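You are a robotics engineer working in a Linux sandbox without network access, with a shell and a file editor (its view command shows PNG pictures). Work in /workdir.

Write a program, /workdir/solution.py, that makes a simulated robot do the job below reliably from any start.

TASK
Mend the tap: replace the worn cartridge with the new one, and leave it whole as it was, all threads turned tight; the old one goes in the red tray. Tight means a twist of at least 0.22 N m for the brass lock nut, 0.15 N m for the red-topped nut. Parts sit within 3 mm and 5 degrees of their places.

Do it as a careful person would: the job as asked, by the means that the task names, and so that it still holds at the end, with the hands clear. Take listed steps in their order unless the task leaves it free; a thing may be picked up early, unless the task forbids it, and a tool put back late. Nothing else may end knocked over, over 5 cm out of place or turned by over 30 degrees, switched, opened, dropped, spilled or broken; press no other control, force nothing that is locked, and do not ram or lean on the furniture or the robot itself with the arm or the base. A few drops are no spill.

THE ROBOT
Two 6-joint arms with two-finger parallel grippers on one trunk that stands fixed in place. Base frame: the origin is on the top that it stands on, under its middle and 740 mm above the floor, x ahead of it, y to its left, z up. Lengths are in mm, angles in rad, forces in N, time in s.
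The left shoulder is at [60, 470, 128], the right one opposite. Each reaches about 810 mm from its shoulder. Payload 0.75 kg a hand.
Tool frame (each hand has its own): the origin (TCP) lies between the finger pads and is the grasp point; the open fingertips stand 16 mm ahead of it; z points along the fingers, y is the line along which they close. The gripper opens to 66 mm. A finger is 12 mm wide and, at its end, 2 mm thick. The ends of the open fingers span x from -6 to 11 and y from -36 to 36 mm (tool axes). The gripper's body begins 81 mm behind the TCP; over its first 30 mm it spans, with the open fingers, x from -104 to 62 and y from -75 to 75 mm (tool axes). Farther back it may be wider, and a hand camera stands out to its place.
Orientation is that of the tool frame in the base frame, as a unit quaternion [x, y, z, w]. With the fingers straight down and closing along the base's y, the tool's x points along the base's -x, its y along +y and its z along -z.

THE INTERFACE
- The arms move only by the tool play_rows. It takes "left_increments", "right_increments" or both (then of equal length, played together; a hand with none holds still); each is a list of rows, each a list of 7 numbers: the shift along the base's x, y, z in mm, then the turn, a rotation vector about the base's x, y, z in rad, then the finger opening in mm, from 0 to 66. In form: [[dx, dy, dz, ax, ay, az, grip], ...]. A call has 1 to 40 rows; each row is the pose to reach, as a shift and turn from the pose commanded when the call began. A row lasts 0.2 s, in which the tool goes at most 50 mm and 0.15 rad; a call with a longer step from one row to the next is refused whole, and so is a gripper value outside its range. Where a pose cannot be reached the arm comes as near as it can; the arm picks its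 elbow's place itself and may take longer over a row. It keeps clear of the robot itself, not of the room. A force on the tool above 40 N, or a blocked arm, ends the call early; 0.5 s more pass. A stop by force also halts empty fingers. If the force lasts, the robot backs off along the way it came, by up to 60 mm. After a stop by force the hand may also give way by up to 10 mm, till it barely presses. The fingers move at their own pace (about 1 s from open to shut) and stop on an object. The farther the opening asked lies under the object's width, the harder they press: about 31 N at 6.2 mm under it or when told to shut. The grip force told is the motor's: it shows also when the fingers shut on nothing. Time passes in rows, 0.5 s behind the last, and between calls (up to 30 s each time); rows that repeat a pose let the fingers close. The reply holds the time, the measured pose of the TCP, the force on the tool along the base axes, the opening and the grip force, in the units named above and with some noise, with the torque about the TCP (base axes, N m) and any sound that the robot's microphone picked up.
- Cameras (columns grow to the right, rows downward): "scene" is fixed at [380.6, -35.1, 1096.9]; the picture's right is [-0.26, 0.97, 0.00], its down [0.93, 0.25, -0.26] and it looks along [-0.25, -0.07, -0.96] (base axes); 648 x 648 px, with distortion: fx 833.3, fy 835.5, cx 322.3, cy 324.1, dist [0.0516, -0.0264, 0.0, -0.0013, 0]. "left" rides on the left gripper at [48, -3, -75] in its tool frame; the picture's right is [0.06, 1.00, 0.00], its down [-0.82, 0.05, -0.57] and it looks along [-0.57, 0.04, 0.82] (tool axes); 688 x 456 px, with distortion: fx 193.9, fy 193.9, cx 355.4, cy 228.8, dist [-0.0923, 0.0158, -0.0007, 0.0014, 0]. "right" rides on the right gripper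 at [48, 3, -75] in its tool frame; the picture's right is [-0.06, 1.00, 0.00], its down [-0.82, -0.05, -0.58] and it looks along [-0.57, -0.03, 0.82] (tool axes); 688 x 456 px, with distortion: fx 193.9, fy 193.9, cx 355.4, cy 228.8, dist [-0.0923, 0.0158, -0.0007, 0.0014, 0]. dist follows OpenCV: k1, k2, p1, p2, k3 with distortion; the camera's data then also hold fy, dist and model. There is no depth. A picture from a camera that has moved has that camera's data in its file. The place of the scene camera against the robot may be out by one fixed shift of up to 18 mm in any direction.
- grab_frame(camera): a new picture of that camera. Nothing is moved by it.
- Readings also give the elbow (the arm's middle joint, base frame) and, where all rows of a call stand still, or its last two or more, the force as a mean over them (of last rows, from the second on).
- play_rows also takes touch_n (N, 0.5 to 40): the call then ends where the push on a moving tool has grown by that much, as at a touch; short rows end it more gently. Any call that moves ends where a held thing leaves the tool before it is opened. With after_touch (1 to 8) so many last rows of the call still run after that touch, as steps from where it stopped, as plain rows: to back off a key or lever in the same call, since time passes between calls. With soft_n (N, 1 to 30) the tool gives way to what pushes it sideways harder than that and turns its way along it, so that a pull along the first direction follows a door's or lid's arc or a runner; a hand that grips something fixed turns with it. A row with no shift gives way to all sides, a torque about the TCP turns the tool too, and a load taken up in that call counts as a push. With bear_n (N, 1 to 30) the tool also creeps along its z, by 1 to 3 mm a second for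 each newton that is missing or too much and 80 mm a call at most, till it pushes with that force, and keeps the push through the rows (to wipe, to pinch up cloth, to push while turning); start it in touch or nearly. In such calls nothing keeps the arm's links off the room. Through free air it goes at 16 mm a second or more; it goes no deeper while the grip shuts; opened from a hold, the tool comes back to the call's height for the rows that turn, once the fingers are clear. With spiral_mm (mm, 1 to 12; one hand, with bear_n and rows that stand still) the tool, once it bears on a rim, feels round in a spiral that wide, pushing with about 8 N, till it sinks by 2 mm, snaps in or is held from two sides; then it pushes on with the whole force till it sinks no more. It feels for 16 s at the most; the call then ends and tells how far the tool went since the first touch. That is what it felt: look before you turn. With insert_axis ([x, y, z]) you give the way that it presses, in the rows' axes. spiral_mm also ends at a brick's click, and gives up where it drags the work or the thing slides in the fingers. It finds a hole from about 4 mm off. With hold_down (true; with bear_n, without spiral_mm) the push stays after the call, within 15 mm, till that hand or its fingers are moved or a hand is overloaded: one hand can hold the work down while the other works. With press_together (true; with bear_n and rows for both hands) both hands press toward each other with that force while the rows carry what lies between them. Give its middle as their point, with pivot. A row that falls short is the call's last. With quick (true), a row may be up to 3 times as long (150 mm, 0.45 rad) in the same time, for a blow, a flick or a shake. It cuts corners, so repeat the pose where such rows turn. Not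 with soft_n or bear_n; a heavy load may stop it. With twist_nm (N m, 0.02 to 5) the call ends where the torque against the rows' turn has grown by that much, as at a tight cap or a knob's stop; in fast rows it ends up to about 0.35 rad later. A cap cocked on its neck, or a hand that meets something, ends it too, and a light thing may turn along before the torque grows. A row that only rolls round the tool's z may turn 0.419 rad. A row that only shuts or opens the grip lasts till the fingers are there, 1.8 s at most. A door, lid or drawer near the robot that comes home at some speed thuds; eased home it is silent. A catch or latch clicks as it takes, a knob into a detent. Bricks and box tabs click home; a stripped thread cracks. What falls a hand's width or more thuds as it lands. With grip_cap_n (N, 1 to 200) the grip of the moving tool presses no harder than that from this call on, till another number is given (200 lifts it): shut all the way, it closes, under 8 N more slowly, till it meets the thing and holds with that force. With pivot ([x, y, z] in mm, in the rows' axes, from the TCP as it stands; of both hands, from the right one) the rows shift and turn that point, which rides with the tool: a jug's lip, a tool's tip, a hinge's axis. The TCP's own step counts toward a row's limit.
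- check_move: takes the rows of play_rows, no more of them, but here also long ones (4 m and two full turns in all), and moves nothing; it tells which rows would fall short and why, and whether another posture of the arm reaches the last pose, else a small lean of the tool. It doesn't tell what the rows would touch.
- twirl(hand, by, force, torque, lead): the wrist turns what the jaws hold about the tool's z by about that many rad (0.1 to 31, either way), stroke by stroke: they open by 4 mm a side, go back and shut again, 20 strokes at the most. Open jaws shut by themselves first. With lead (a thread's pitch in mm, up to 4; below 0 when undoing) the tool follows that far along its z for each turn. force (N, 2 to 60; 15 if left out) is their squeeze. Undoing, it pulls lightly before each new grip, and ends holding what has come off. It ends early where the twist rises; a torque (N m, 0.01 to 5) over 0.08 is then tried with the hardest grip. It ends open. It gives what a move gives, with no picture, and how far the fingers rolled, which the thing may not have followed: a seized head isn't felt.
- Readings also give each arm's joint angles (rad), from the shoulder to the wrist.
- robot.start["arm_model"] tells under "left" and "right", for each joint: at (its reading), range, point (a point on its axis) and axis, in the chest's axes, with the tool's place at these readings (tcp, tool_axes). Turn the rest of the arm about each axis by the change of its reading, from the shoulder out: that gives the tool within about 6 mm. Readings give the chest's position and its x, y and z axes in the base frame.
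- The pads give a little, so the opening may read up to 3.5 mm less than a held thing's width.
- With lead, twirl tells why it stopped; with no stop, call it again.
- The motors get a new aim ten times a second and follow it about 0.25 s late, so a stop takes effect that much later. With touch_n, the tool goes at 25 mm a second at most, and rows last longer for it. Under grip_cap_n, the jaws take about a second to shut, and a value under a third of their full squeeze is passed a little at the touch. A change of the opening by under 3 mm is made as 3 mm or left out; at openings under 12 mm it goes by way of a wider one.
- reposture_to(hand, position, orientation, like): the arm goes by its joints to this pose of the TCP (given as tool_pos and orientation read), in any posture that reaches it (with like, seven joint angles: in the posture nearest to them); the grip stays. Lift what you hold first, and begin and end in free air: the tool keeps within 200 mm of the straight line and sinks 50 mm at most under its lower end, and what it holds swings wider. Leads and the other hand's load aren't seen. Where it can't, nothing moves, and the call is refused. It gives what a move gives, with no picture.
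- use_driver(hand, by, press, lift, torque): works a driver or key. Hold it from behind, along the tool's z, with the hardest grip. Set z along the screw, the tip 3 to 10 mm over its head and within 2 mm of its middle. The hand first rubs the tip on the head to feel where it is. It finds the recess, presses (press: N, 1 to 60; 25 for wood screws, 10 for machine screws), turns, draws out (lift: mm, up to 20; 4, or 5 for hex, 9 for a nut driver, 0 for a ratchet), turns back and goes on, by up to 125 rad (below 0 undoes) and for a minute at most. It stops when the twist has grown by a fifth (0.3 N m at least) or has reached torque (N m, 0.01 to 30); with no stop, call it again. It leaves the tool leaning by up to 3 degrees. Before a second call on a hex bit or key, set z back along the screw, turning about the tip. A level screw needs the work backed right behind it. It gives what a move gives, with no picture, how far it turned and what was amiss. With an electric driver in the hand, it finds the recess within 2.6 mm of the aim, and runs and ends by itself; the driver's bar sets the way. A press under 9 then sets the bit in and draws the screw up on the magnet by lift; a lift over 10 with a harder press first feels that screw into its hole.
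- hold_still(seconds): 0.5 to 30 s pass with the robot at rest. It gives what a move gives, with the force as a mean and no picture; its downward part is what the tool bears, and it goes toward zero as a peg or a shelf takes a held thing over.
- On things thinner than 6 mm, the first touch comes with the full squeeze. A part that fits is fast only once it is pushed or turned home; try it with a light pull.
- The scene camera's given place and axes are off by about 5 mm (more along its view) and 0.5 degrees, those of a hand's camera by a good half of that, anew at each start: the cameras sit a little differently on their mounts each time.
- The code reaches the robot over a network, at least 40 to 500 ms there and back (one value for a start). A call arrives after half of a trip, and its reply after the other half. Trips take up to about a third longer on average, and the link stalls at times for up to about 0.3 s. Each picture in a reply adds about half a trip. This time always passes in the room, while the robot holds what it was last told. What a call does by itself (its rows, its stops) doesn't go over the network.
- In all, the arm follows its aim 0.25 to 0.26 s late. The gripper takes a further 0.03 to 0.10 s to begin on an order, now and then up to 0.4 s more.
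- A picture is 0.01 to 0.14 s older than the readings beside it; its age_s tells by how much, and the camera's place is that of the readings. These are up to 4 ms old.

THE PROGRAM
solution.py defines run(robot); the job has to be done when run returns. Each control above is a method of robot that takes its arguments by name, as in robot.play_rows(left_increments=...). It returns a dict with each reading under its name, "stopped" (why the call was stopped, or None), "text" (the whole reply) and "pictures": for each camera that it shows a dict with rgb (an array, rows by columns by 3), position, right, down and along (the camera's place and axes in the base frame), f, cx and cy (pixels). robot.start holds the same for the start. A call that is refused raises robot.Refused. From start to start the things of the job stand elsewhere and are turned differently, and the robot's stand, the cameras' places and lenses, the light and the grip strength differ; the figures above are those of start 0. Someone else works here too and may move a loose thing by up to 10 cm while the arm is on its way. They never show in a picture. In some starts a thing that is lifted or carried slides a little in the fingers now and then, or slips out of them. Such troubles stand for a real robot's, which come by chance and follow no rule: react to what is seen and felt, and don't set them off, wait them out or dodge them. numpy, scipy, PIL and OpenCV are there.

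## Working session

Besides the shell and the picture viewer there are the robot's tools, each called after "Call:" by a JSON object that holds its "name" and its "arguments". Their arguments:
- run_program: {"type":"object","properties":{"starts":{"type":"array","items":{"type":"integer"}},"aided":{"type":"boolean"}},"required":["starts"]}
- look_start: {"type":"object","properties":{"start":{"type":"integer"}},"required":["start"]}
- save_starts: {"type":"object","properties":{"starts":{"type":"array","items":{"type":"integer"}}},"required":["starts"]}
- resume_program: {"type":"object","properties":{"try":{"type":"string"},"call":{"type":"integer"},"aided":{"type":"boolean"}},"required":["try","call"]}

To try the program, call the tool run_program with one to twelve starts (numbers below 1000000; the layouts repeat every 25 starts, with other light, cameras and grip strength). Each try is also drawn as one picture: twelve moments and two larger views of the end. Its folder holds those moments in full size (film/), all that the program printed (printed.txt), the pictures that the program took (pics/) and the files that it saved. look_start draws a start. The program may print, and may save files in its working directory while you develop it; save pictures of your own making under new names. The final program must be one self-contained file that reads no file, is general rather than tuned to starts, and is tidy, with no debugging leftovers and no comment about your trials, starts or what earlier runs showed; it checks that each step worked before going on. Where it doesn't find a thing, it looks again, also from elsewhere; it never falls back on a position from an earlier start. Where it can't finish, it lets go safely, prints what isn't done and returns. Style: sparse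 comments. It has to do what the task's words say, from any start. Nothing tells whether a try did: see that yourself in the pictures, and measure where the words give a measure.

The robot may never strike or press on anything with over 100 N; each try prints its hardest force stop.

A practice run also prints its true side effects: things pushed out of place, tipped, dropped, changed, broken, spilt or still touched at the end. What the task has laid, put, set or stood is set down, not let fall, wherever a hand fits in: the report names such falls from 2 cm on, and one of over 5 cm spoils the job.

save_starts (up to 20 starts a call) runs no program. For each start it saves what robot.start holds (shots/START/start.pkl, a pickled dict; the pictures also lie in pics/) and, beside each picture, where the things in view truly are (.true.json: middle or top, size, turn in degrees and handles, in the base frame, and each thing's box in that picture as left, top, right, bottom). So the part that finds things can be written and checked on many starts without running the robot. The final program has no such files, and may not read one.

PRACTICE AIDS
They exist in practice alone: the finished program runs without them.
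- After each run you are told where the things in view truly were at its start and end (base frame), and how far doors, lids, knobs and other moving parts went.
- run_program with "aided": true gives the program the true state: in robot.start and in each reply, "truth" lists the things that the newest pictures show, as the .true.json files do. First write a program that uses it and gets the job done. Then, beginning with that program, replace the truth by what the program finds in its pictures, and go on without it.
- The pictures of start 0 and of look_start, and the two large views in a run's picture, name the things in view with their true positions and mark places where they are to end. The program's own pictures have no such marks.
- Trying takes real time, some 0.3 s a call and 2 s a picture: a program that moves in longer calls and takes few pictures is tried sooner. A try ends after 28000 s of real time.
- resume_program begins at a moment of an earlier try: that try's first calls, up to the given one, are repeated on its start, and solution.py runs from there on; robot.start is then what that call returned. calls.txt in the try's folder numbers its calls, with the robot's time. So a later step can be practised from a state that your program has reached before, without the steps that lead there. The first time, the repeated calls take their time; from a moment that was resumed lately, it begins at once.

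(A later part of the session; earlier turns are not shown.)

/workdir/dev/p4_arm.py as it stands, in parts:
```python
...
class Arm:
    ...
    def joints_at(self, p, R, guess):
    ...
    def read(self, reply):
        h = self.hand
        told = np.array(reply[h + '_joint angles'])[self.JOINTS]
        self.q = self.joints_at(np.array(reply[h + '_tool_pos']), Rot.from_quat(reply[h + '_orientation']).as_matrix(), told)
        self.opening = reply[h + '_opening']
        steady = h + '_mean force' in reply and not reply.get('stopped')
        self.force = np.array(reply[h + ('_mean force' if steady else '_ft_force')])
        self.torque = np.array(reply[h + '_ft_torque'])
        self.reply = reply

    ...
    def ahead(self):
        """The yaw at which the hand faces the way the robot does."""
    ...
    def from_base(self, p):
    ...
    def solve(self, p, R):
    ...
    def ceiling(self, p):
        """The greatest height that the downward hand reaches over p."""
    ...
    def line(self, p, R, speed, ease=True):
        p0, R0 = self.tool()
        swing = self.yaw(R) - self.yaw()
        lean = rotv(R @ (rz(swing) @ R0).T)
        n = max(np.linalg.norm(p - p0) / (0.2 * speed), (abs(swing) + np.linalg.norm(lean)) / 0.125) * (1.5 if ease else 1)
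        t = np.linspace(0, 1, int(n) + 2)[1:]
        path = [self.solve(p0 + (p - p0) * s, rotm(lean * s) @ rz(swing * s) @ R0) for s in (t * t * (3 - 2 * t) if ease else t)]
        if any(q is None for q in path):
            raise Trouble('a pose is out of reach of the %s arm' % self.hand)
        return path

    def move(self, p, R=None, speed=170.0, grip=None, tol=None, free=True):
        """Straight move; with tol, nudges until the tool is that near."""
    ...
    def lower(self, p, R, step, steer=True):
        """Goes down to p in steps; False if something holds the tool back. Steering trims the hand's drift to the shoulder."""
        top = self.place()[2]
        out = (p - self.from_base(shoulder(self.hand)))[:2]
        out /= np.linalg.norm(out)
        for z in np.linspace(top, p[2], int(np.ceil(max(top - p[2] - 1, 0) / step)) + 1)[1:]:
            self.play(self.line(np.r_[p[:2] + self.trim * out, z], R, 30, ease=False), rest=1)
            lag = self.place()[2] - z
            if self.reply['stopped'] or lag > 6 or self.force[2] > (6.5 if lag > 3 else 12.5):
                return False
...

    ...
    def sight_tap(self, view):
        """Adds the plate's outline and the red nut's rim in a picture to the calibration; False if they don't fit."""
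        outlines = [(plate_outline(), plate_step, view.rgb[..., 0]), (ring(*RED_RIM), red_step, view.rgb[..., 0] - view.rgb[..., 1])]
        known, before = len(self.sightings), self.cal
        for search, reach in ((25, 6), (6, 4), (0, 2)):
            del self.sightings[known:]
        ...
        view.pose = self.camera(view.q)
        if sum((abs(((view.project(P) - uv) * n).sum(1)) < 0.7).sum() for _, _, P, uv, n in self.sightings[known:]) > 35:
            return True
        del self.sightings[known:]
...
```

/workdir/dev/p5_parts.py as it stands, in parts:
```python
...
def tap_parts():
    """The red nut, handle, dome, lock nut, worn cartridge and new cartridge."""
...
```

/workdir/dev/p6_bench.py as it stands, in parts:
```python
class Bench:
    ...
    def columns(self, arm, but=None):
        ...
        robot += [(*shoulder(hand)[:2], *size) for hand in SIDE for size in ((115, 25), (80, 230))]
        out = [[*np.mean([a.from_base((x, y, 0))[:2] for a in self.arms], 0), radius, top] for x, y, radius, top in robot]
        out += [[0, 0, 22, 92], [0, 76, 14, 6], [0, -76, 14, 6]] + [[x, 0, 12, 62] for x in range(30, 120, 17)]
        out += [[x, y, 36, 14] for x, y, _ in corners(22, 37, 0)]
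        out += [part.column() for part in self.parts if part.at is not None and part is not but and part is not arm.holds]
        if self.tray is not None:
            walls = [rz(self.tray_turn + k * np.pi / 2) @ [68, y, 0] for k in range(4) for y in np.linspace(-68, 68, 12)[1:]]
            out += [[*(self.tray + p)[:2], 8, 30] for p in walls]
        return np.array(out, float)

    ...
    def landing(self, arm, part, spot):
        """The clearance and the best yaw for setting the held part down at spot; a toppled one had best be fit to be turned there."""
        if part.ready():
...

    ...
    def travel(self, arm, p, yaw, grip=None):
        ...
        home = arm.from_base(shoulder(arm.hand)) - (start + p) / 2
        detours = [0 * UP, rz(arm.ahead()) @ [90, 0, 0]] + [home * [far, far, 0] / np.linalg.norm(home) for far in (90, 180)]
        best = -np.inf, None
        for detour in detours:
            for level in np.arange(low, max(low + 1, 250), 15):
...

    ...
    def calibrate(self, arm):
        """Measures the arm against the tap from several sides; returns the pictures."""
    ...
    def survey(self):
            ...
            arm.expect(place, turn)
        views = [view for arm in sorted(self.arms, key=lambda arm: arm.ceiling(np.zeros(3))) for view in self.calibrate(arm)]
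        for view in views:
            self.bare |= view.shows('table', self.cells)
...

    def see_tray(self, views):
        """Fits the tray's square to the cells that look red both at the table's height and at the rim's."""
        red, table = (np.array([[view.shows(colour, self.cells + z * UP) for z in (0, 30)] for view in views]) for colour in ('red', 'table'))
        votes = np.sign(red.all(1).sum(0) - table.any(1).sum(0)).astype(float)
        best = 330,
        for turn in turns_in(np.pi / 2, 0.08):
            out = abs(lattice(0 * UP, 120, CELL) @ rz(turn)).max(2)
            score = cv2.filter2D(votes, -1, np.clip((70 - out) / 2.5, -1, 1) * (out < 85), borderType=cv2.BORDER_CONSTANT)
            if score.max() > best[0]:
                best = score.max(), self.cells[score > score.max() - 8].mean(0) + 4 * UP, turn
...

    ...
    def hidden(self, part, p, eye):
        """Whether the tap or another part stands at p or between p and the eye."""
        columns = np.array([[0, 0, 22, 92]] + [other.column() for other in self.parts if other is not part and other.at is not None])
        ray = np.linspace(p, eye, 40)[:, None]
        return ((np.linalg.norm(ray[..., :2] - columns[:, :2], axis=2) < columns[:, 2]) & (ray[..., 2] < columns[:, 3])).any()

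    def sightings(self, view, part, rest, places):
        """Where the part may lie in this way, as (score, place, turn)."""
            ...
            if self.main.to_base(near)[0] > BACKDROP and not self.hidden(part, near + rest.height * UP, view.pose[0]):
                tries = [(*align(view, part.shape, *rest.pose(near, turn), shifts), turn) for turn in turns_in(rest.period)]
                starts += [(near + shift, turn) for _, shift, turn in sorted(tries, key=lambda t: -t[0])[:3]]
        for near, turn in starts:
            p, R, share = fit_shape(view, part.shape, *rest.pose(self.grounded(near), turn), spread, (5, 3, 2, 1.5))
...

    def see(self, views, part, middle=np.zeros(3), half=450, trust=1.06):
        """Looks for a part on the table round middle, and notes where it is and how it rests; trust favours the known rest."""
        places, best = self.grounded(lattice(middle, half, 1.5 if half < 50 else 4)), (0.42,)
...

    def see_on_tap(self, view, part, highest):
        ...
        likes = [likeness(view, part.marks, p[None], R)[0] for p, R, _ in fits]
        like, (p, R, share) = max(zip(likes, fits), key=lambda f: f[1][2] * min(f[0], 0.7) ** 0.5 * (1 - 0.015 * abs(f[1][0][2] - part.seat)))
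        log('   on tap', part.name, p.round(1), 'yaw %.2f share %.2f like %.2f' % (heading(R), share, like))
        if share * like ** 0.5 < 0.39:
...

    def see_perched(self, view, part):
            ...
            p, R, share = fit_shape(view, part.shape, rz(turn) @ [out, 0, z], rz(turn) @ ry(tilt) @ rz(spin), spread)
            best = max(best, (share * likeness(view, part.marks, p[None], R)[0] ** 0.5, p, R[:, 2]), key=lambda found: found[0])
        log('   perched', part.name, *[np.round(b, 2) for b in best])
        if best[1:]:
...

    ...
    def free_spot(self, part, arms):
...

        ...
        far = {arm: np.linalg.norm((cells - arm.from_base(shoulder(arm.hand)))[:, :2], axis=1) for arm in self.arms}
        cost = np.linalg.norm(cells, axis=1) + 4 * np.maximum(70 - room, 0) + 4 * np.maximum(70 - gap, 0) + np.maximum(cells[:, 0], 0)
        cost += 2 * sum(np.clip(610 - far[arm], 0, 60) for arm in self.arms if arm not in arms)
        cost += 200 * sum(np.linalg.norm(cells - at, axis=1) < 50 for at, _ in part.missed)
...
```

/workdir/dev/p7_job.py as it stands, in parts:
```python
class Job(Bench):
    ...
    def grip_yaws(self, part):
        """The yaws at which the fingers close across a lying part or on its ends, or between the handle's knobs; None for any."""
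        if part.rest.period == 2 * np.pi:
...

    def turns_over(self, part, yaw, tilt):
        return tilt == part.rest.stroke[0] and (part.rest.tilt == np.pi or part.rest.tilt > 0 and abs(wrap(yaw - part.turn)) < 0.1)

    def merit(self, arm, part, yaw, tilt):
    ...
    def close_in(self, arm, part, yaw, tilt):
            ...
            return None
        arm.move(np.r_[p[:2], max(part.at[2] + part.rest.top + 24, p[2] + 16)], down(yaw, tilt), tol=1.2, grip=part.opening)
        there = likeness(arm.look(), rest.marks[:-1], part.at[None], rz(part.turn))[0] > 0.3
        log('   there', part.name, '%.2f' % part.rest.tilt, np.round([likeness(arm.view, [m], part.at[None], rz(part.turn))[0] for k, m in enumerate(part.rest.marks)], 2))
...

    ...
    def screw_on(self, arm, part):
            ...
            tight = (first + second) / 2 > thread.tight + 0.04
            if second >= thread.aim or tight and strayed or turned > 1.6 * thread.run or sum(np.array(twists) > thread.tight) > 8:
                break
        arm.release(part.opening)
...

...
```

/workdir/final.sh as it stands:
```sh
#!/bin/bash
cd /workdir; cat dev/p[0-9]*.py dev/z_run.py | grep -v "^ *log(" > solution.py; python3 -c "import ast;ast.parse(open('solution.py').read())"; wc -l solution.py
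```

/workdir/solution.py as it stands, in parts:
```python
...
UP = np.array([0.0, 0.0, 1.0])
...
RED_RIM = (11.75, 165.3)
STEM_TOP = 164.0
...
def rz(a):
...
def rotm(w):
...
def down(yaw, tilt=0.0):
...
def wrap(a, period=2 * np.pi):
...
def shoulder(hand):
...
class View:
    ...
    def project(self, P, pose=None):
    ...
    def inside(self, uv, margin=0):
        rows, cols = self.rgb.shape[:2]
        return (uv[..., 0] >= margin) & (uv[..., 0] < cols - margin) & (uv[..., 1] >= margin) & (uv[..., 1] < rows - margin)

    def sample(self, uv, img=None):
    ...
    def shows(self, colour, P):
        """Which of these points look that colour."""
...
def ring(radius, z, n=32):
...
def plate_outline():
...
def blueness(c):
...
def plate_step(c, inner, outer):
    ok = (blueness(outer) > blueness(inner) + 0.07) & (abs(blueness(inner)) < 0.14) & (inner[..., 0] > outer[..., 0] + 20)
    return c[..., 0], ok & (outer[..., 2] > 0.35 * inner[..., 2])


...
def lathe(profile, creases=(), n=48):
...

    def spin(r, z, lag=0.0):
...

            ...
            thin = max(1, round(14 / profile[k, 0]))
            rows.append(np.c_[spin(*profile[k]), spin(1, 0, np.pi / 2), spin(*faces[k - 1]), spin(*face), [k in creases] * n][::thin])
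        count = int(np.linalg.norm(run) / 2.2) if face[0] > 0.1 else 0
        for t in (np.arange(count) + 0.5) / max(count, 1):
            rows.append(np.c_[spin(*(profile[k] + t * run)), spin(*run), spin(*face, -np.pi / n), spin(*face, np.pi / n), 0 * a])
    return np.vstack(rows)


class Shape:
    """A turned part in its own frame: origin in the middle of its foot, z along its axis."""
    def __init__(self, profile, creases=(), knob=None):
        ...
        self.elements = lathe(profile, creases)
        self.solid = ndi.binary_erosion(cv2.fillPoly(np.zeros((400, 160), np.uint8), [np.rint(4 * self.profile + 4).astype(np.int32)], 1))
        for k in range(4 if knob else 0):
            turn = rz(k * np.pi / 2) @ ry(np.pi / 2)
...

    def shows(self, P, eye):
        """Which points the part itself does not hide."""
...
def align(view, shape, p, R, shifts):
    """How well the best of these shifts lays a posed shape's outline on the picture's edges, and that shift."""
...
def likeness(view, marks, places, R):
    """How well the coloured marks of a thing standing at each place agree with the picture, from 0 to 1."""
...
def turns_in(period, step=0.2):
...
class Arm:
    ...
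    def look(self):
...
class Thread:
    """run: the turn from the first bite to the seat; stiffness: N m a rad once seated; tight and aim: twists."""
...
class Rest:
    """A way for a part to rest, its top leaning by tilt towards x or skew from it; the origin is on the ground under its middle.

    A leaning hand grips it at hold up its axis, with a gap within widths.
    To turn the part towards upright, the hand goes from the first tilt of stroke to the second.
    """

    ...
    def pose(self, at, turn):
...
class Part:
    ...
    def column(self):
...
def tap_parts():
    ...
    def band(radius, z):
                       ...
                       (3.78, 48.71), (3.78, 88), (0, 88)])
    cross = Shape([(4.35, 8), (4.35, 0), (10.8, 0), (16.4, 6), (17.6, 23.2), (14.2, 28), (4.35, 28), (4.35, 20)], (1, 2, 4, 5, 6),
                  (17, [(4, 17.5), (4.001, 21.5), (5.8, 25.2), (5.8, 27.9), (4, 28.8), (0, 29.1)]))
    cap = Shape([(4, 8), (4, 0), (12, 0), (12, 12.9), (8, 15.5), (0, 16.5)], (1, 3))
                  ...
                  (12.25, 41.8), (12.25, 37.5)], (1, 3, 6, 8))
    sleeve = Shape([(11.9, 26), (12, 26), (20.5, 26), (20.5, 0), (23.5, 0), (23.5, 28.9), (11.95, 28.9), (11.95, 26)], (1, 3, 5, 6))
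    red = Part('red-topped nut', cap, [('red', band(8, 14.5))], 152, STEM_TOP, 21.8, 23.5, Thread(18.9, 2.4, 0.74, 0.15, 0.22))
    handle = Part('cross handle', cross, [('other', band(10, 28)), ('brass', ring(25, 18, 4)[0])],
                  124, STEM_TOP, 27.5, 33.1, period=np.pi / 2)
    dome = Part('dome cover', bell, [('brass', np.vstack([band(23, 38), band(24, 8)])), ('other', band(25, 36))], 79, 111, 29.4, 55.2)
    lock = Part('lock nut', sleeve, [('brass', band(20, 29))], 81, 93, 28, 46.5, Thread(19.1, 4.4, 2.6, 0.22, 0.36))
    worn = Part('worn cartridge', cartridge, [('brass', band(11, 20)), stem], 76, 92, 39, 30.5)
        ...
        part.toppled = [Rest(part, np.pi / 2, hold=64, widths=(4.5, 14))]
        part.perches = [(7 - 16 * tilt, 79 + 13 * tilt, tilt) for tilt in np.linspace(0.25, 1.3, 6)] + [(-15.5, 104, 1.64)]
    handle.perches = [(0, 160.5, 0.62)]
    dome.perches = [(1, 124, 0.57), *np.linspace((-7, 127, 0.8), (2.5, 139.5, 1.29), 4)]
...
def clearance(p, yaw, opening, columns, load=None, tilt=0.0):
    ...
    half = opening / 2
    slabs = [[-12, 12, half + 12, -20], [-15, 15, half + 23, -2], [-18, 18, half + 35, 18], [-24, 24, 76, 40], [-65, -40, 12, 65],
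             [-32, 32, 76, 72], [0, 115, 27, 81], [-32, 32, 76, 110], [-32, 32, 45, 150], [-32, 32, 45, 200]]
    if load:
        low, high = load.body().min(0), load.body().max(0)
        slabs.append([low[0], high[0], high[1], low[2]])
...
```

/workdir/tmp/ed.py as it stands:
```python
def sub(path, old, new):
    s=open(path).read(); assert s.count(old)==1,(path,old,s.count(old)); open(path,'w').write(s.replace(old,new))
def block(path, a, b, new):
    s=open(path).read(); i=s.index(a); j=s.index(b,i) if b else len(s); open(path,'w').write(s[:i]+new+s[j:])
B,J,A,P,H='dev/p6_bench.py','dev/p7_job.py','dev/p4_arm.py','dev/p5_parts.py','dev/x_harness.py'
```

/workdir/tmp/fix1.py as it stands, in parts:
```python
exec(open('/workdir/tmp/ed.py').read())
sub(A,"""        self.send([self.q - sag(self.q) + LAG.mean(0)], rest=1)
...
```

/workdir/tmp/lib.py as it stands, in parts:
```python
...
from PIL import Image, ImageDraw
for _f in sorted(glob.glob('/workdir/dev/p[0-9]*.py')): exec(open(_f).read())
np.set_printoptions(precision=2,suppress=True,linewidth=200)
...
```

```bash
cd /workdir; cp -r dev bak/dev_1255; cp solution.py tmp/before_wrap.py
cat > tmp/wrap.py <<'EOF'
import glob
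files = sorted(glob.glob('/workdir/dev/p[0-9]*.py'))
def rep(old, new):
    hits = [f for f in files if old in open(f).read()]
    assert len(hits) == 1, (old, hits)
    s = open(hits[0]).read()
    assert s.count(old) == 1, old
    open(hits[0], 'w').write(s.replace(old, new))

rep("""        return (uv[..., 0] >= margin) & (uv[..., 0] < cols - margin) & (uv[..., 1] >= margin) & (uv[..., 1] < rows - margin)
""", """        u, v = uv[..., 0], uv[..., 1]
        return (u >= margin) & (u < cols - margin) & (v >= margin) & (v < rows - margin)
""")
rep("""    ok = (blueness(outer) > blueness(inner) + 0.07) & (abs(blueness(inner)) < 0.14) & (inner[..., 0] > outer[..., 0] + 20)
    return c[..., 0], ok & (outer[..., 2] > 0.35 * inner[..., 2])
""", """    ok = (blueness(outer) > blueness(inner) + 0.07) & (abs(blueness(inner)) < 0.14)
    return c[..., 0], ok & (inner[..., 0] > outer[..., 0] + 20) & (outer[..., 2] > 0.35 * inner[..., 2])
""")
rep("""            rows.append(np.c_[spin(*profile[k]), spin(1, 0, np.pi / 2), spin(*faces[k - 1]), spin(*face), [k in creases] * n][::thin])
""", """            rows.append(np.c_[spin(*profile[k]), spin(1, 0, np.pi / 2), spin(*faces[k - 1]), spin(*face),
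                              [k in creases] * n][::thin])
""")
rep("""            rows.append(np.c_[spin(*(profile[k] + t * run)), spin(*run), spin(*face, -np.pi / n), spin(*face, np.pi / n), 0 * a])
""", """            rows.append(np.c_[spin(*(profile[k] + t * run)), spin(*run), spin(*face, -np.pi / n),
                              spin(*face, np.pi / n), 0 * a])
""")
rep("""        self.solid = ndi.binary_erosion(cv2.fillPoly(np.zeros((400, 160), np.uint8), [np.rint(4 * self.profile + 4).astype(np.int32)], 1))
""", """        section = np.rint(4 * self.profile + 4).astype(np.int32)
        self.solid = ndi.binary_erosion(cv2.fillPoly(np.zeros((400, 160), np.uint8), [section], 1))
""")
rep("""        self.q = self.joints_at(np.array(reply[h + '_tool_pos']), Rot.from_quat(reply[h + '_orientation']).as_matrix(), told)
""", """        R = Rot.from_quat(reply[h + '_orientation']).as_matrix()
        self.q = self.joints_at(np.array(reply[h + '_tool_pos']), R, told)
""")
rep("""        n = max(np.linalg.norm(p - p0) / (0.2 * speed), (abs(swing) + np.linalg.norm(lean)) / 0.125) * (1.5 if ease else 1)
        t = np.linspace(0, 1, int(n) + 2)[1:]
        path = [self.solve(p0 + (p - p0) * s, rotm(lean * s) @ rz(swing * s) @ R0) for s in (t * t * (3 - 2 * t) if ease else t)]
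""", """        n = max(np.linalg.norm(p - p0) / (0.2 * speed), (abs(swing) + np.linalg.norm(lean)) / 0.125)
        t = np.linspace(0, 1, int(n * (1.5 if ease else 1)) + 2)[1:]
        shares = t * t * (3 - 2 * t) if ease else t
        path = [self.solve(p0 + (p - p0) * s, rotm(lean * s) @ rz(swing * s) @ R0) for s in shares]
""")
rep('''"""Goes down to p in steps; False if something holds the tool back. Steering trims the hand's drift to the shoulder."""''',
    '''"""Goes down to p in steps; False if something holds the tool back. Steering trims the hand's drift."""''')
rep("""        outlines = [(plate_outline(), plate_step, view.rgb[..., 0]), (ring(*RED_RIM), red_step, view.rgb[..., 0] - view.rgb[..., 1])]
""", """        outlines = [(plate_outline(), plate_step, view.rgb[..., 0]),
                    (ring(*RED_RIM), red_step, view.rgb[..., 0] - view.rgb[..., 1])]
""")
rep("""        if sum((abs(((view.project(P) - uv) * n).sum(1)) < 0.7).sum() for _, _, P, uv, n in self.sightings[known:]) > 35:
""", """        gaps = np.concatenate([((view.project(P) - uv) * n).sum(1) for _, _, P, uv, n in self.sightings[known:]])
        if (abs(gaps) < 0.7).sum() > 35:
""")
rep('''    """A way for a part to rest, its top leaning by tilt towards x or skew from it; the origin is on the ground under its middle.

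    A leaning hand grips it at hold up its axis, with a gap within widths.
''', '''    """A way for a part to rest, its top leaning by tilt towards x or skew from it.

    The origin is on the ground under its middle. A leaning hand grips it at hold up its axis, with a gap within widths.
''')
rep("""    cross = Shape([(4.35, 8), (4.35, 0), (10.8, 0), (16.4, 6), (17.6, 23.2), (14.2, 28), (4.35, 28), (4.35, 20)], (1, 2, 4, 5, 6),
                  (17, [""", """    cross = Shape([(4.35, 8), (4.35, 0), (10.8, 0), (16.4, 6), (17.6, 23.2), (14.2, 28), (4.35, 28), (4.35, 20)],
                  (1, 2, 4, 5, 6), (17, [""")
rep("""    sleeve = Shape([(11.9, 26), (12, 26), (20.5, 26), (20.5, 0), (23.5, 0), (23.5, 28.9), (11.95, 28.9), (11.95, 26)], (1, 3, 5, 6))
""", """    sleeve = Shape([(11.9, 26), (12, 26), (20.5, 26), (20.5, 0), (23.5, 0), (23.5, 28.9), (11.95, 28.9), (11.95, 26)],
                   (1, 3, 5, 6))
""")
rep("""152, STEM_TOP, 21.8, 23.5, Thread(18.9""", """152, STEM_TOP, 21.8, 23.5,
               Thread(18.9""")
rep("""('other', band(25, 36))], 79, 111, 29.4, 55.2)""", """('other', band(25, 36))],
                79, 111, 29.4, 55.2)""")
rep("""        part.perches = [(7 - 16 * tilt, 79 + 13 * tilt, tilt) for tilt in np.linspace(0.25, 1.3, 6)] + [(-15.5, 104, 1.64)]
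""", """        part.perches = [(7 - 16 * t, 79 + 13 * t, t) for t in np.linspace(0.25, 1.3, 6)] + [(-15.5, 104, 1.64)]
""")
rep("""[-24, 24, 76, 40], [-65, -40, 12, 65],
             [-32, 32, 76, 72], [0, 115, 27, 81], [-32, 32, 76, 110], [-32, 32, 45, 150], [-32, 32, 45, 200]]
""", """[-24, 24, 76, 40],
             [-65, -40, 12, 65], [-32, 32, 76, 72], [0, 115, 27, 81], [-32, 32, 76, 110], [-32, 32, 45, 150],
             [-32, 32, 45, 200]]
""")
rep("""        out = [[*np.mean([a.from_base((x, y, 0))[:2] for a in self.arms], 0), radius, top] for x, y, radius, top in robot]
""", """        out = [[*np.mean([a.from_base((x, y, 0))[:2] for a in self.arms], 0), *size] for x, y, *size in robot]
""")
rep("""        out += [part.column() for part in self.parts if part.at is not None and part is not but and part is not arm.holds]
""", """        out += [part.column() for part in self.parts if part.at is not None and part not in (but, arm.holds)]
""")
rep("""            walls = [rz(self.tray_turn + k * np.pi / 2) @ [68, y, 0] for k in range(4) for y in np.linspace(-68, 68, 12)[1:]]
""", """            walls = [rz(self.tray_turn + k * np.pi / 2) @ [68, y, 0]
                     for k in range(4) for y in np.linspace(-68, 68, 12)[1:]]
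""")
rep('''"""The clearance and the best yaw for setting the held part down at spot; a toppled one had best be fit to be turned there."""''',
    '''"""The clearance and best yaw for setting the held part down at spot; a toppled one needs room to be turned."""''')
rep("""        detours = [0 * UP, rz(arm.ahead()) @ [90, 0, 0]] + [home * [far, far, 0] / np.linalg.norm(home) for far in (90, 180)]
""", """        detours = [0 * UP, rz(arm.ahead()) @ [90, 0, 0]]
        detours += [home * [far, far, 0] / np.linalg.norm(home) for far in (90, 180)]
""")
rep("""        views = [view for arm in sorted(self.arms, key=lambda arm: arm.ceiling(np.zeros(3))) for view in self.calibrate(arm)]
""", """        order = sorted(self.arms, key=lambda arm: arm.ceiling(np.zeros(3)))
        views = [view for arm in order for view in self.calibrate(arm)]
""")
rep("""        red, table = (np.array([[view.shows(colour, self.cells + z * UP) for z in (0, 30)] for view in views]) for colour in ('red', 'table'))
""", """        red, table = (np.array([[view.shows(colour, self.cells + z * UP) for z in (0, 30)] for view in views])
                      for colour in ('red', 'table'))
""")
rep("""            score = cv2.filter2D(votes, -1, np.clip((70 - out) / 2.5, -1, 1) * (out < 85), borderType=cv2.BORDER_CONSTANT)
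""", """            square = np.clip((70 - out) / 2.5, -1, 1) * (out < 85)
            score = cv2.filter2D(votes, -1, square, borderType=cv2.BORDER_CONSTANT)
""")
rep("""        columns = np.array([[0, 0, 22, 92]] + [other.column() for other in self.parts if other is not part and other.at is not None])
        ray = np.linspace(p, eye, 40)[:, None]
        return ((np.linalg.norm(ray[..., :2] - columns[:, :2], axis=2) < columns[:, 2]) & (ray[..., 2] < columns[:, 3])).any()
""", """        others = [other.column() for other in self.parts if other is not part and other.at is not None]
        columns, ray = np.array([[0, 0, 22, 92]] + others), np.linspace(p, eye, 40)[:, None]
        within = np.linalg.norm(ray[..., :2] - columns[:, :2], axis=2) < columns[:, 2]
        return (within & (ray[..., 2] < columns[:, 3])).any()
""")
rep("""                tries = [(*align(view, part.shape, *rest.pose(near, turn), shifts), turn) for turn in turns_in(rest.period)]
""", """                tries = [(*align(view, part.shape, *rest.pose(near, turn), shifts), turn)
                         for turn in turns_in(rest.period)]
""")
rep('''"""Looks for a part on the table round middle, and notes where it is and how it rests; trust favours the known rest."""''',
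    '''"""Looks for a part on the table round middle and notes where and how it rests; trust favours the known rest."""''')
rep("""        like, (p, R, share) = max(zip(likes, fits), key=lambda f: f[1][2] * min(f[0], 0.7) ** 0.5 * (1 - 0.015 * abs(f[1][0][2] - part.seat)))
""", """        scores = [share * min(like, 0.7) ** 0.5 * (1 - 0.015 * abs(p[2] - part.seat))
                  for like, (p, _, share) in zip(likes, fits)]
        like, (p, R, share) = likes[np.argmax(scores)], fits[np.argmax(scores)]
""")
rep("""            best = max(best, (share * likeness(view, part.marks, p[None], R)[0] ** 0.5, p, R[:, 2]), key=lambda found: found[0])
""", """            score = share * likeness(view, part.marks, p[None], R)[0] ** 0.5
            if score > best[0]:
                best = score, p, R[:, 2]
""")
rep("""        cost = np.linalg.norm(cells, axis=1) + 4 * np.maximum(70 - room, 0) + 4 * np.maximum(70 - gap, 0) + np.maximum(cells[:, 0], 0)
""", """        cost = np.linalg.norm(cells, axis=1) + np.maximum(cells[:, 0], 0)
        cost += 4 * np.maximum(70 - room, 0) + 4 * np.maximum(70 - gap, 0)
""")
rep('''"""The yaws at which the fingers close across a lying part or on its ends, or between the handle's knobs; None for any."""''',
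    '''"""The yaws that take a lying part across or by its ends, or the handle between its knobs; None for any."""''')
rep("""        return tilt == part.rest.stroke[0] and (part.rest.tilt == np.pi or part.rest.tilt > 0 and abs(wrap(yaw - part.turn)) < 0.1)
""", """        in_line = part.rest.tilt == np.pi or part.rest.tilt > 0 and abs(wrap(yaw - part.turn)) < 0.1
        return tilt == part.rest.stroke[0] and in_line
""")
rep("""        arm.move(np.r_[p[:2], max(part.at[2] + part.rest.top + 24, p[2] + 16)], down(yaw, tilt), tol=1.2, grip=part.opening)
""", """        hover = np.r_[p[:2], max(part.at[2] + part.rest.top + 24, p[2] + 16)]
        arm.move(hover, down(yaw, tilt), tol=1.2, grip=part.opening)
""")
rep("""            if second >= thread.aim or tight and strayed or turned > 1.6 * thread.run or sum(np.array(twists) > thread.tight) > 8:
""", """            enough = turned > 1.6 * thread.run or sum(np.array(twists) > thread.tight) > 8
            if second >= thread.aim or tight and strayed or enough:
""")
EOF
python3 tmp/wrap.py; grep -n -B2 -A3 "there = " dev/p7_job.py; grep -n -A4 "scores = \[share" dev/p6_bench.py; grep -n -B1 -A6 "gaps = np.concatenate" dev/p4_arm.py; ./final.sh; awk 'length > 120 {print FNR": "$0}' solution.py
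```

```text
96-        hover = np.r_[p[:2], max(part.at[2] + part.rest.top + 24, p[2] + 16)]
97-        arm.move(hover, down(yaw, tilt), tol=1.2, grip=part.opening)
98:        there = likeness(arm.look(), rest.marks[:-1], part.at[None], rz(part.turn))[0] > 0.3
99-        log('   there', part.name, '%.2f' % part.rest.tilt, np.round([likeness(arm.view, [m], part.at[None], rz(part.turn))[0] for k, m in enumerate(part.rest.marks)], 2))
100-        if not there:
101-            raise Mishap('the %s is no longer under the hand' % part.name)
276:        scores = [share * min(like, 0.7) ** 0.5 * (1 - 0.015 * abs(p[2] - part.seat))
277-                  for like, (p, _, share) in zip(likes, fits)]
278-        like, (p, R, share) = likes[np.argmax(scores)], fits[np.argmax(scores)]
279-        log('   on tap', part.name, p.round(1), 'yaw %.2f share %.2f like %.2f' % (heading(R), share, like))
280-        if share * like ** 0.5 < 0.39:
260-        view.pose = self.camera(view.q)
261:        gaps = np.concatenate([((view.project(P) - uv) * n).sum(1) for _, _, P, uv, n in self.sightings[known:]])
262-        if (abs(gaps) < 0.7).sum() > 35:
263-            return True
264-        del self.sightings[known:]
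265-        self.cal = before
266-        return False
1612 solution.py
726:         self.seat, self.entry, self.hang, self.width, self.thread, self.period = seat, entry, hang, width, thread, period
```

```bash
cd /workdir; python3 - <<'EOF'
exec(open('/workdir/tmp/ed.py').read())
import re
s=open('dev/p7_job.py').read()
a=s.index("        there = likeness("); b=s.index("        if not there:\n")+len("        if not there:\n")
s=s[:a]+"        if not likeness(arm.look(), rest.marks[:-1], part.at[None], rz(part.turn))[0] > 0.3:\n"+s[b:]
open('dev/p7_job.py','w').write(s)
s=open('dev/p5_parts.py').read()
old="        self.seat, self.entry, self.hang, self.width, self.thread, self.period = seat, entry, hang, width, thread, period\n"
assert old in s
s=s.replace(old,"        self.seat, self.entry, self.hang, self.width = seat, entry, hang, width\n        self.thread, self.period = thread, period\n")
open('dev/p5_parts.py','w').write(s)
EOF
./final.sh; awk 'length > 120 {print FNR": "$0}' solution.py; python3 -c "
import solution; print([p.name for p in solution.tap_parts()])"
```

```text
1612 solution.py
['red-topped nut', 'cross handle', 'dome cover', 'lock nut', 'worn cartridge', 'new cartridge']
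```

Call:
{"name": "run_program", "arguments": {"starts": [324,325,326,327,328,329,330,331,332,333,334,335], "aided": false}}

```text
start 324: the program ran to its end; ended at 366 s after 151 calls; force stops 0; side effects: none; picture: runs/067_start324/film.png
truly, at the start (base frame, mm): new cartridge middle [279.0, -140.0, 44.0], turned 99.0 degrees; cross handle middle [115.0, -100.0, 138.0], turned 90.0 degrees; gold dome cover middle [115.0, -100.0, 99.0], turned 90.0 degrees; red-topped nut top [-135.0, -100.0, 0.0], turned 90.0 degrees; scrap tray top [132.0, 154.0, 4.0], turned 56.0 degrees
truly, at the end (base frame, mm): new cartridge middle [279.0, -140.0, 44.0], turned 99.0 degrees; cross handle middle [-183.0, -329.0, 14.0], turned 175.0 degrees; brass lock nut middle [115.0, -100.0, 95.0], turned 90.0 degrees; gold dome cover middle [115.0, -100.0, 99.0], turned 90.0 degrees; red-topped nut top [-135.0, -100.0, 0.0], turned 90.0 degrees; worn cartridge middle [115.0, -100.0, 120.0], turned 90.0 degrees; scrap tray top [132.0, 154.0, 4.0], turned 56.0 degrees; red tray middle [132.0, 154.0, 15.0], turned 56.0 degrees
the cross handle slipped in the fingers
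Stopped: the cross handle was not found
Not done: strip the cross handle, strip the dome cover, strip the lock nut, scrap the worn cartridge, fit the new cartridge, fit the lock nut, fit the dome cover, fit the cross handle, fit the red-topped nut

start 325: the program ran to its end; ended at 955 s after 559 calls; force stops 0; side effects: none; picture: runs/067_start325/film.png
truly, at the start (base frame, mm): new cartridge middle [116.0, -299.0, 44.0], turned 72.0 degrees; cross handle middle [115.0, -50.0, 138.0], turned 90.0 degrees; gold dome cover middle [115.0, -50.0, 99.0], turned 90.0 degrees; red-topped nut top [-135.0, -50.0, 0.0], turned 90.0 degrees; scrap tray top [112.0, 124.0, 4.0], turned 96.0 degrees
truly, at the end (base frame, mm): cross handle middle [115.0, -51.0, 138.0], turned 90.0 degrees; brass lock nut middle [115.0, -50.0, 95.0], turned -83.0 degrees; gold dome cover middle [115.0, -50.0, 99.0], turned 90.0 degrees; red-topped nut top [-135.0, -50.0, 0.0], turned 90.0 degrees; worn cartridge middle [118.0, 123.0, 48.0], turned 47.0 degrees; scrap tray top [112.0, 124.0, 4.0], turned 96.0 degrees; red tray middle [112.0, 124.0, 15.0], turned 96.0 degrees
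the worn cartridge slipped in the fingers

start 326: the program ran to its end; ended at 932 s after 571 calls; force stops 0; side effects: none; picture: runs/067_start326/film.png
truly, at the start (base frame, mm): new cartridge middle [146.0, -302.0, 44.0], turned -72.0 degrees; cross handle middle [115.0, 0.0, 138.0], turned 90.0 degrees; gold dome cover middle [115.0, 0.0, 99.0], turned 90.0 degrees; red-topped nut top [-135.0, 0.0, 0.0], turned 90.0 degrees; scrap tray top [173.0, 219.0, 4.0], turned 87.0 degrees; red tray middle [173.0, 219.0, 15.0], turned 87.0 degrees
truly, at the end (base frame, mm): cross handle middle [115.0, 0.0, 138.0], turned 93.0 degrees; gold dome cover middle [115.0, 0.0, 99.0], turned 90.0 degrees; red-topped nut top [-135.0, 0.0, 0.0], turned 90.0 degrees; worn cartridge middle [173.0, 218.0, 48.0], turned 90.0 degrees; scrap tray top [173.0, 219.0, 4.0], turned 87.0 degrees; red tray middle [173.0, 219.0, 15.0], turned 87.0 degrees

start 327: the program ran to its end; ended at 838 s after 532 calls; force stops 0; side effects: none; picture: runs/067_start327/film.png
truly, at the start (base frame, mm): new cartridge middle [174.0, -120.0, 44.0], turned -117.0 degrees; cross handle middle [115.0, 0.0, 138.0], turned 90.0 degrees; gold dome cover middle [115.0, 0.0, 99.0], turned 90.0 degrees; red-topped nut top [-135.0, 0.0, 0.0], turned 90.0 degrees; scrap tray top [123.0, 220.0, 4.0], turned 74.0 degrees; red tray middle [123.0, 220.0, 15.0], turned 74.0 degrees
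truly, at the end (base frame, mm): cross handle middle [115.0, 0.0, 138.0], turned 90.0 degrees; gold dome cover middle [115.0, 0.0, 99.0], turned 89.0 degrees; red-topped nut top [-135.0, 0.0, 0.0], turned 90.0 degrees; worn cartridge middle [124.0, 219.0, 48.0], turned 119.0 degrees; scrap tray top [123.0, 220.0, 4.0], turned 74.0 degrees; red tray middle [123.0, 220.0, 15.0], turned 74.0 degrees

start 328: the program ran to its end; ended at 894 s after 517 calls; force stops 0; side effects: none; picture: runs/067_start328/film.png
truly, at the start (base frame, mm): new cartridge middle [140.0, -160.0, 44.0], turned 46.0 degrees; cross handle middle [115.0, 0.0, 138.0], turned 90.0 degrees; gold dome cover middle [115.0, 0.0, 99.0], turned 90.0 degrees; red-topped nut top [-135.0, 0.0, 0.0], turned 90.0 degrees; scrap tray top [28.0, 193.0, 4.0], turned 109.0 degrees; red tray middle [28.0, 193.0, 15.0], turned 109.0 degrees
truly, at the end (base frame, mm): new cartridge middle [115.0, 0.0, 120.0], turned 40.0 degrees; cross handle middle [115.0, -1.0, 138.0], turned 90.0 degrees; gold dome cover middle [115.0, 0.0, 99.0], turned 83.0 degrees; red-topped nut top [-135.0, 0.0, 0.0], turned 90.0 degrees; worn cartridge middle [25.0, 194.0, 48.0], turned 61.0 degrees; scrap tray top [28.0, 193.0, 4.0], turned 109.0 degrees; red tray middle [28.0, 193.0, 15.0], turned 109.0 degrees

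start 329: the program ran to its end; ended at 853 s after 552 calls; force stops 0; side effects: none; picture: runs/067_start329/film.png
truly, at the start (base frame, mm): new cartridge middle [49.0, -169.0, 44.0], turned 154.0 degrees; cross handle middle [115.0, 0.0, 138.0], turned 90.0 degrees; gold dome cover middle [115.0, 0.0, 99.0], turned 90.0 degrees; red-topped nut top [-135.0, 0.0, 0.0], turned 90.0 degrees; scrap tray top [129.0, 179.0, 4.0], turned 72.0 degrees; red tray middle [129.0, 179.0, 15.0], turned 72.0 degrees
truly, at the end (base frame, mm): cross handle middle [115.0, 1.0, 138.0], turned 90.0 degrees; brass lock nut middle [115.0, 0.0, 95.0], turned 180.0 degrees; gold dome cover middle [115.0, 0.0, 99.0], turned 90.0 degrees; red-topped nut top [-135.0, 0.0, 0.0], turned 90.0 degrees; worn cartridge middle [131.0, 175.0, 48.0], turned 119.0 degrees; scrap tray top [129.0, 179.0, 4.0], turned 72.0 degrees; red tray middle [129.0, 179.0, 15.0], turned 72.0 degrees

start 330: the program ran to its end; ended at 810 s after 532 calls; force stops 0; side effects: none; picture: runs/067_start330/film.png
truly, at the start (base frame, mm): new cartridge middle [188.0, -200.0, 44.0], turned 58.0 degrees; cross handle middle [115.0, -100.0, 138.0], turned 90.0 degrees; gold dome cover middle [115.0, -100.0, 99.0], turned 90.0 degrees; red-topped nut top [-135.0, -100.0, 0.0], turned 90.0 degrees; scrap tray top [175.0, 149.0, 4.0], turned 55.0 degrees
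truly, at the end (base frame, mm): cross handle middle [115.0, -99.0, 138.0], turned 90.0 degrees; gold dome cover middle [115.0, -100.0, 99.0], turned 89.0 degrees; red-topped nut top [-135.0, -100.0, 0.0], turned 90.0 degrees; worn cartridge middle [171.0, 152.0, 48.0], turned 101.0 degrees; scrap tray top [175.0, 148.0, 4.0], turned 55.0 degrees; red tray middle [175.0, 148.0, 15.0], turned 55.0 degrees

start 331: the program ran to its end; ended at 930 s after 507 calls; force stops 0; side effects: none; picture: runs/067_start331/film.png
truly, at the start (base frame, mm): new cartridge middle [247.0, -120.0, 44.0], turned -100.0 degrees; cross handle middle [115.0, 50.0, 138.0], turned 90.0 degrees; gold dome cover middle [115.0, 50.0, 99.0], turned 90.0 degrees; red-topped nut top [-135.0, 50.0, 0.0], turned 90.0 degrees; scrap tray top [154.0, 295.0, 4.0], turned 98.0 degrees; red tray middle [154.0, 295.0, 15.0], turned 98.0 degrees
truly, at the end (base frame, mm): cross handle middle [115.0, 50.0, 138.0], turned 90.0 degrees; gold dome cover middle [115.0, 50.0, 99.0], turned 91.0 degrees; red-topped nut top [-135.0, 50.0, 0.0], turned 90.0 degrees; worn cartridge middle [154.0, 297.0, 48.0], turned 55.0 degrees; scrap tray top [154.0, 295.0, 4.0], turned 98.0 degrees; red tray middle [154.0, 295.0, 15.0], turned 98.0 degrees
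the lock nut slipped in the fingers

start 332: the program ran to its end; ended at 829 s after 530 calls; force stops 0; side effects: none; picture: runs/067_start332/film.png
truly, at the start (base frame, mm): new cartridge middle [19.0, -153.0, 44.0], turned -122.0 degrees; cross handle middle [115.0, -100.0, 138.0], turned 90.0 degrees; gold dome cover middle [115.0, -100.0, 99.0], turned 90.0 degrees; red-topped nut top [-135.0, -100.0, 0.0], turned 90.0 degrees; scrap tray top [183.0, 135.0, 4.0], turned 122.0 degrees
truly, at the end (base frame, mm): cross handle middle [115.0, -100.0, 138.0], turned 90.0 degrees; brass lock nut middle [115.0, -100.0, 95.0], turned -86.0 degrees; gold dome cover middle [115.0, -100.0, 99.0], turned 90.0 degrees; red-topped nut top [-135.0, -100.0, 0.0], turned 90.0 degrees; worn cartridge middle [182.0, 134.0, 48.0], turned 78.0 degrees; scrap tray top [183.0, 135.0, 4.0], turned 122.0 degrees; red tray middle [183.0, 135.0, 15.0], turned 122.0 degrees

start 333: the program ran to its end; ended at 831 s after 555 calls; force stops 0; side effects: none; picture: runs/067_start333/film.png
truly, at the start (base frame, mm): new cartridge middle [189.0, -209.0, 44.0], turned -102.0 degrees; cross handle middle [115.0, -100.0, 138.0], turned 90.0 degrees; gold dome cover middle [115.0, -100.0, 99.0], turned 90.0 degrees; scrap tray top [119.0, 135.0, 4.0], turned 75.0 degrees
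truly, at the end (base frame, mm): cross handle middle [116.0, -99.0, 138.0], turned 90.0 degrees; gold dome cover middle [115.0, -100.0, 99.0], turned 90.0 degrees; worn cartridge middle [114.0, 135.0, 48.0], turned 119.0 degrees; scrap tray top [119.0, 135.0, 4.0], turned 75.0 degrees; red tray middle [119.0, 135.0, 15.0], turned 75.0 degrees
the lock nut is no longer under the hand

start 334: the program ran to its end; ended at 923 s after 512 calls; force stops 0; side effects: none; picture: runs/067_start334/film.png
truly, at the start (base frame, mm): new cartridge middle [175.0, -191.0, 44.0], turned 30.0 degrees; cross handle middle [115.0, 0.0, 138.0], turned 90.0 degrees; gold dome cover middle [115.0, 0.0, 99.0], turned 90.0 degrees; red-topped nut top [-135.0, 0.0, 0.0], turned 90.0 degrees; scrap tray top [145.0, 185.0, 4.0], turned 77.0 degrees; red tray middle [145.0, 185.0, 15.0], turned 77.0 degrees
truly, at the end (base frame, mm): cross handle middle [115.0, 0.0, 138.0], turned 91.0 degrees; brass lock nut middle [115.0, 0.0, 95.0], turned -157.0 degrees; gold dome cover middle [115.0, 0.0, 99.0], turned 90.0 degrees; red-topped nut top [-135.0, 0.0, 0.0], turned 90.0 degrees; worn cartridge middle [144.0, 183.0, 48.0], turned 119.0 degrees; scrap tray top [145.0, 184.0, 4.0], turned 77.0 degrees; red tray middle [145.0, 184.0, 15.0], turned 77.0 degrees

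start 335: the program ran to its end; ended at 906 s after 521 calls; force stops 0; side effects: none; picture: runs/067_start335/film.png
truly, at the start (base frame, mm): new cartridge middle [149.0, -196.0, 44.0], turned 1.0 degrees; cross handle middle [115.0, -50.0, 138.0], turned 90.0 degrees; gold dome cover middle [115.0, -50.0, 99.0], turned 90.0 degrees; red-topped nut top [-135.0, -50.0, 0.0], turned 90.0 degrees; scrap tray top [177.0, 144.0, 4.0], turned 106.0 degrees
truly, at the end (base frame, mm): new cartridge middle [115.0, -49.0, 120.0], turned 1.0 degrees; cross handle middle [115.0, -49.0, 138.0], turned 90.0 degrees; gold dome cover middle [115.0, -50.0, 99.0], turned 90.0 degrees; red-topped nut top [-135.0, -50.0, 0.0], turned 90.0 degrees; worn cartridge middle [176.0, 140.0, 48.0], turned 62.0 degrees; scrap tray top [177.0, 144.0, 4.0], turned 106.0 degrees; red tray middle [177.0, 144.0, 15.0], turned 106.0 degrees
```

View /workdir/runs/067_start324/film.png

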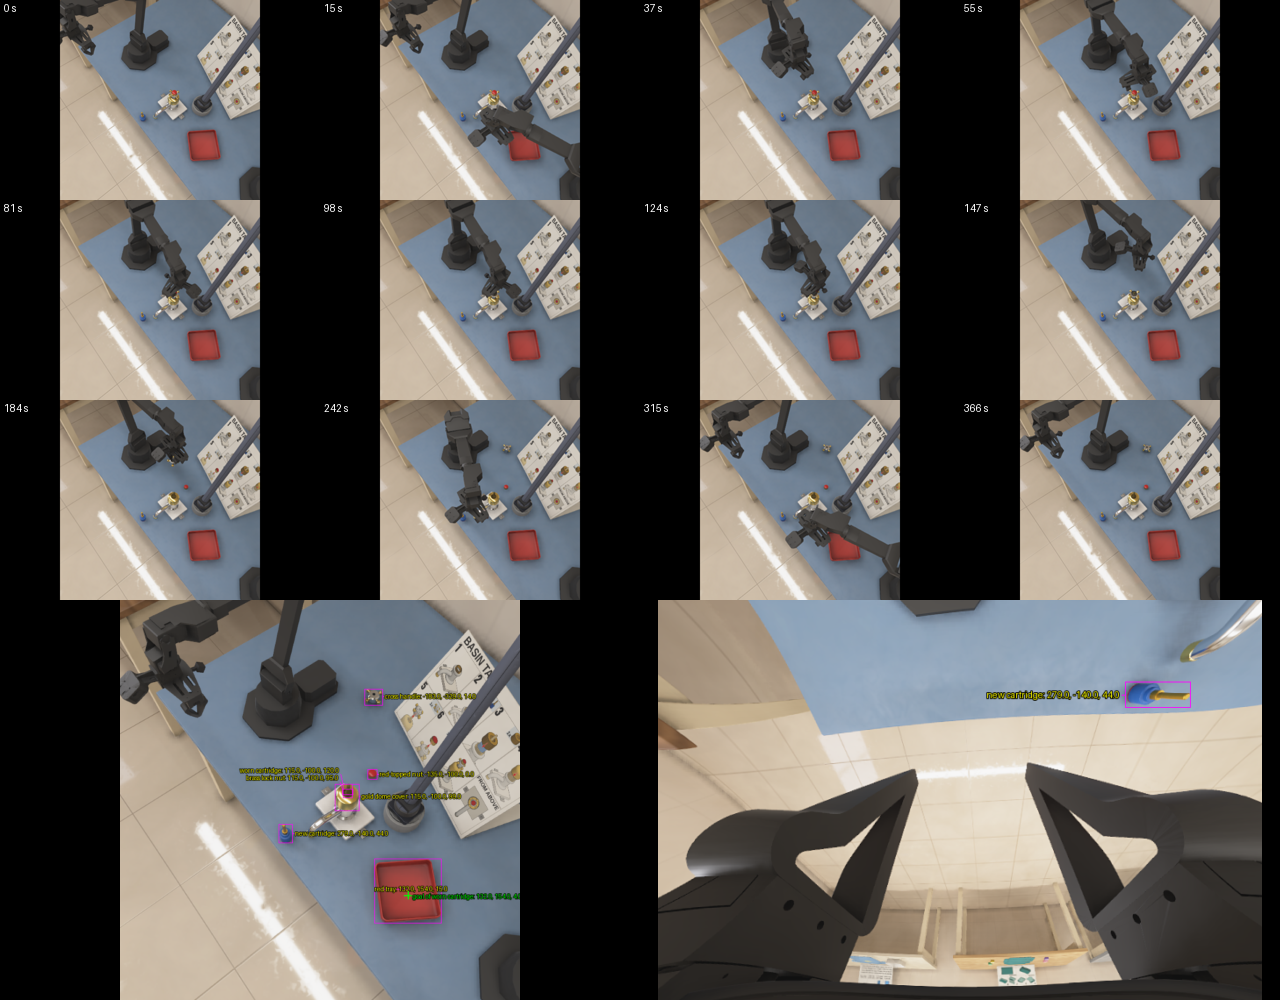

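```bash
cd /workdir; ls runs/067_start324 runs/067_start324/pics runs/067_start324/film; tail -45 runs/067_start324/calls.txt | cut -c1-150
```

```text
runs/067_start324:
calls.txt
film
film.png
pics
printed.txt
solution.py

runs/067_start324/film:
00_0s.png
01_15s.png
02_37s.png
03_55s.png
04_81s.png
05_98s.png
06_124s.png
07_147s.png
08_184s.png
09_242s.png
10_315s.png
11_366s.png

runs/067_start324/pics:
000_left.json
000_left.png
000_right.json
000_right.png
000_scene.json
000_scene.png
003_scene.json
003_scene.png
006_left.json
006_left.png
009_left.json
009_left.png
013_left.json
013_left.png
017_left.json
017_left.png
021_left.json
021_left.png
027_right.json
027_right.png
030_right.json
030_right.png
034_right.json
034_right.png
038_right.json
038_right.png
042_right.json
042_right.png
046_right.json
046_right.png
050_right.json
050_right.png
107_right.json
107_right.png
119_right.json
119_right.png
124_right.json
124_right.png
142_right.json
142_right.png
145_right.json
145_right.png
149_right.json
149_right.png
151_right.json
151_right.png
154_right.json
154_right.png
156_right.json
156_right.png
159_right.json
159_right.png
162_right.json
162_right.png
168_left.json
168_left.png
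170_left.json
170_left.png
173_left.json
173_left.png
175_left.json
175_left.png
179_left.json
179_left.png
181_left.json
181_left.png
107 183.5 s play_rows
108 185.7 s play_rows
109 186.7 s play_rows
110 188.3 s play_rows
111 191.0 s play_rows
112 192.2 s play_rows
113 194.6 s play_rows
114 194.7 s grab_frame
115 198.3 s play_rows
116 199.5 s play_rows
117 199.6 s grab_frame
118 219.3 s play_rows
119 221.7 s play_rows
120 221.7 s grab_frame
121 229.8 s play_rows
122 229.8 s grab_frame
123 242.1 s play_rows
124 242.1 s grab_frame
125 250.9 s play_rows
126 250.9 s grab_frame
127 259.6 s play_rows
128 259.7 s grab_frame
129 274.2 s play_rows
130 274.3 s grab_frame
131 281.0 s play_rows
132 285.9 s play_rows
133 289.7 s play_rows
134 291.1 s play_rows
135 291.2 s grab_frame
136 300.4 s play_rows
137 300.5 s grab_frame
138 315.1 s play_rows
139 315.2 s grab_frame
140 323.6 s play_rows
141 323.6 s grab_frame
142 331.7 s play_rows
143 332.9 s play_rows
144 333.0 s grab_frame
145 347.3 s play_rows
146 347.4 s grab_frame
147 357.6 s play_rows
148 358.6 s play_rows
149 359.8 s play_rows
150 361.2 s play_rows
151 366.1 s play_rows
```

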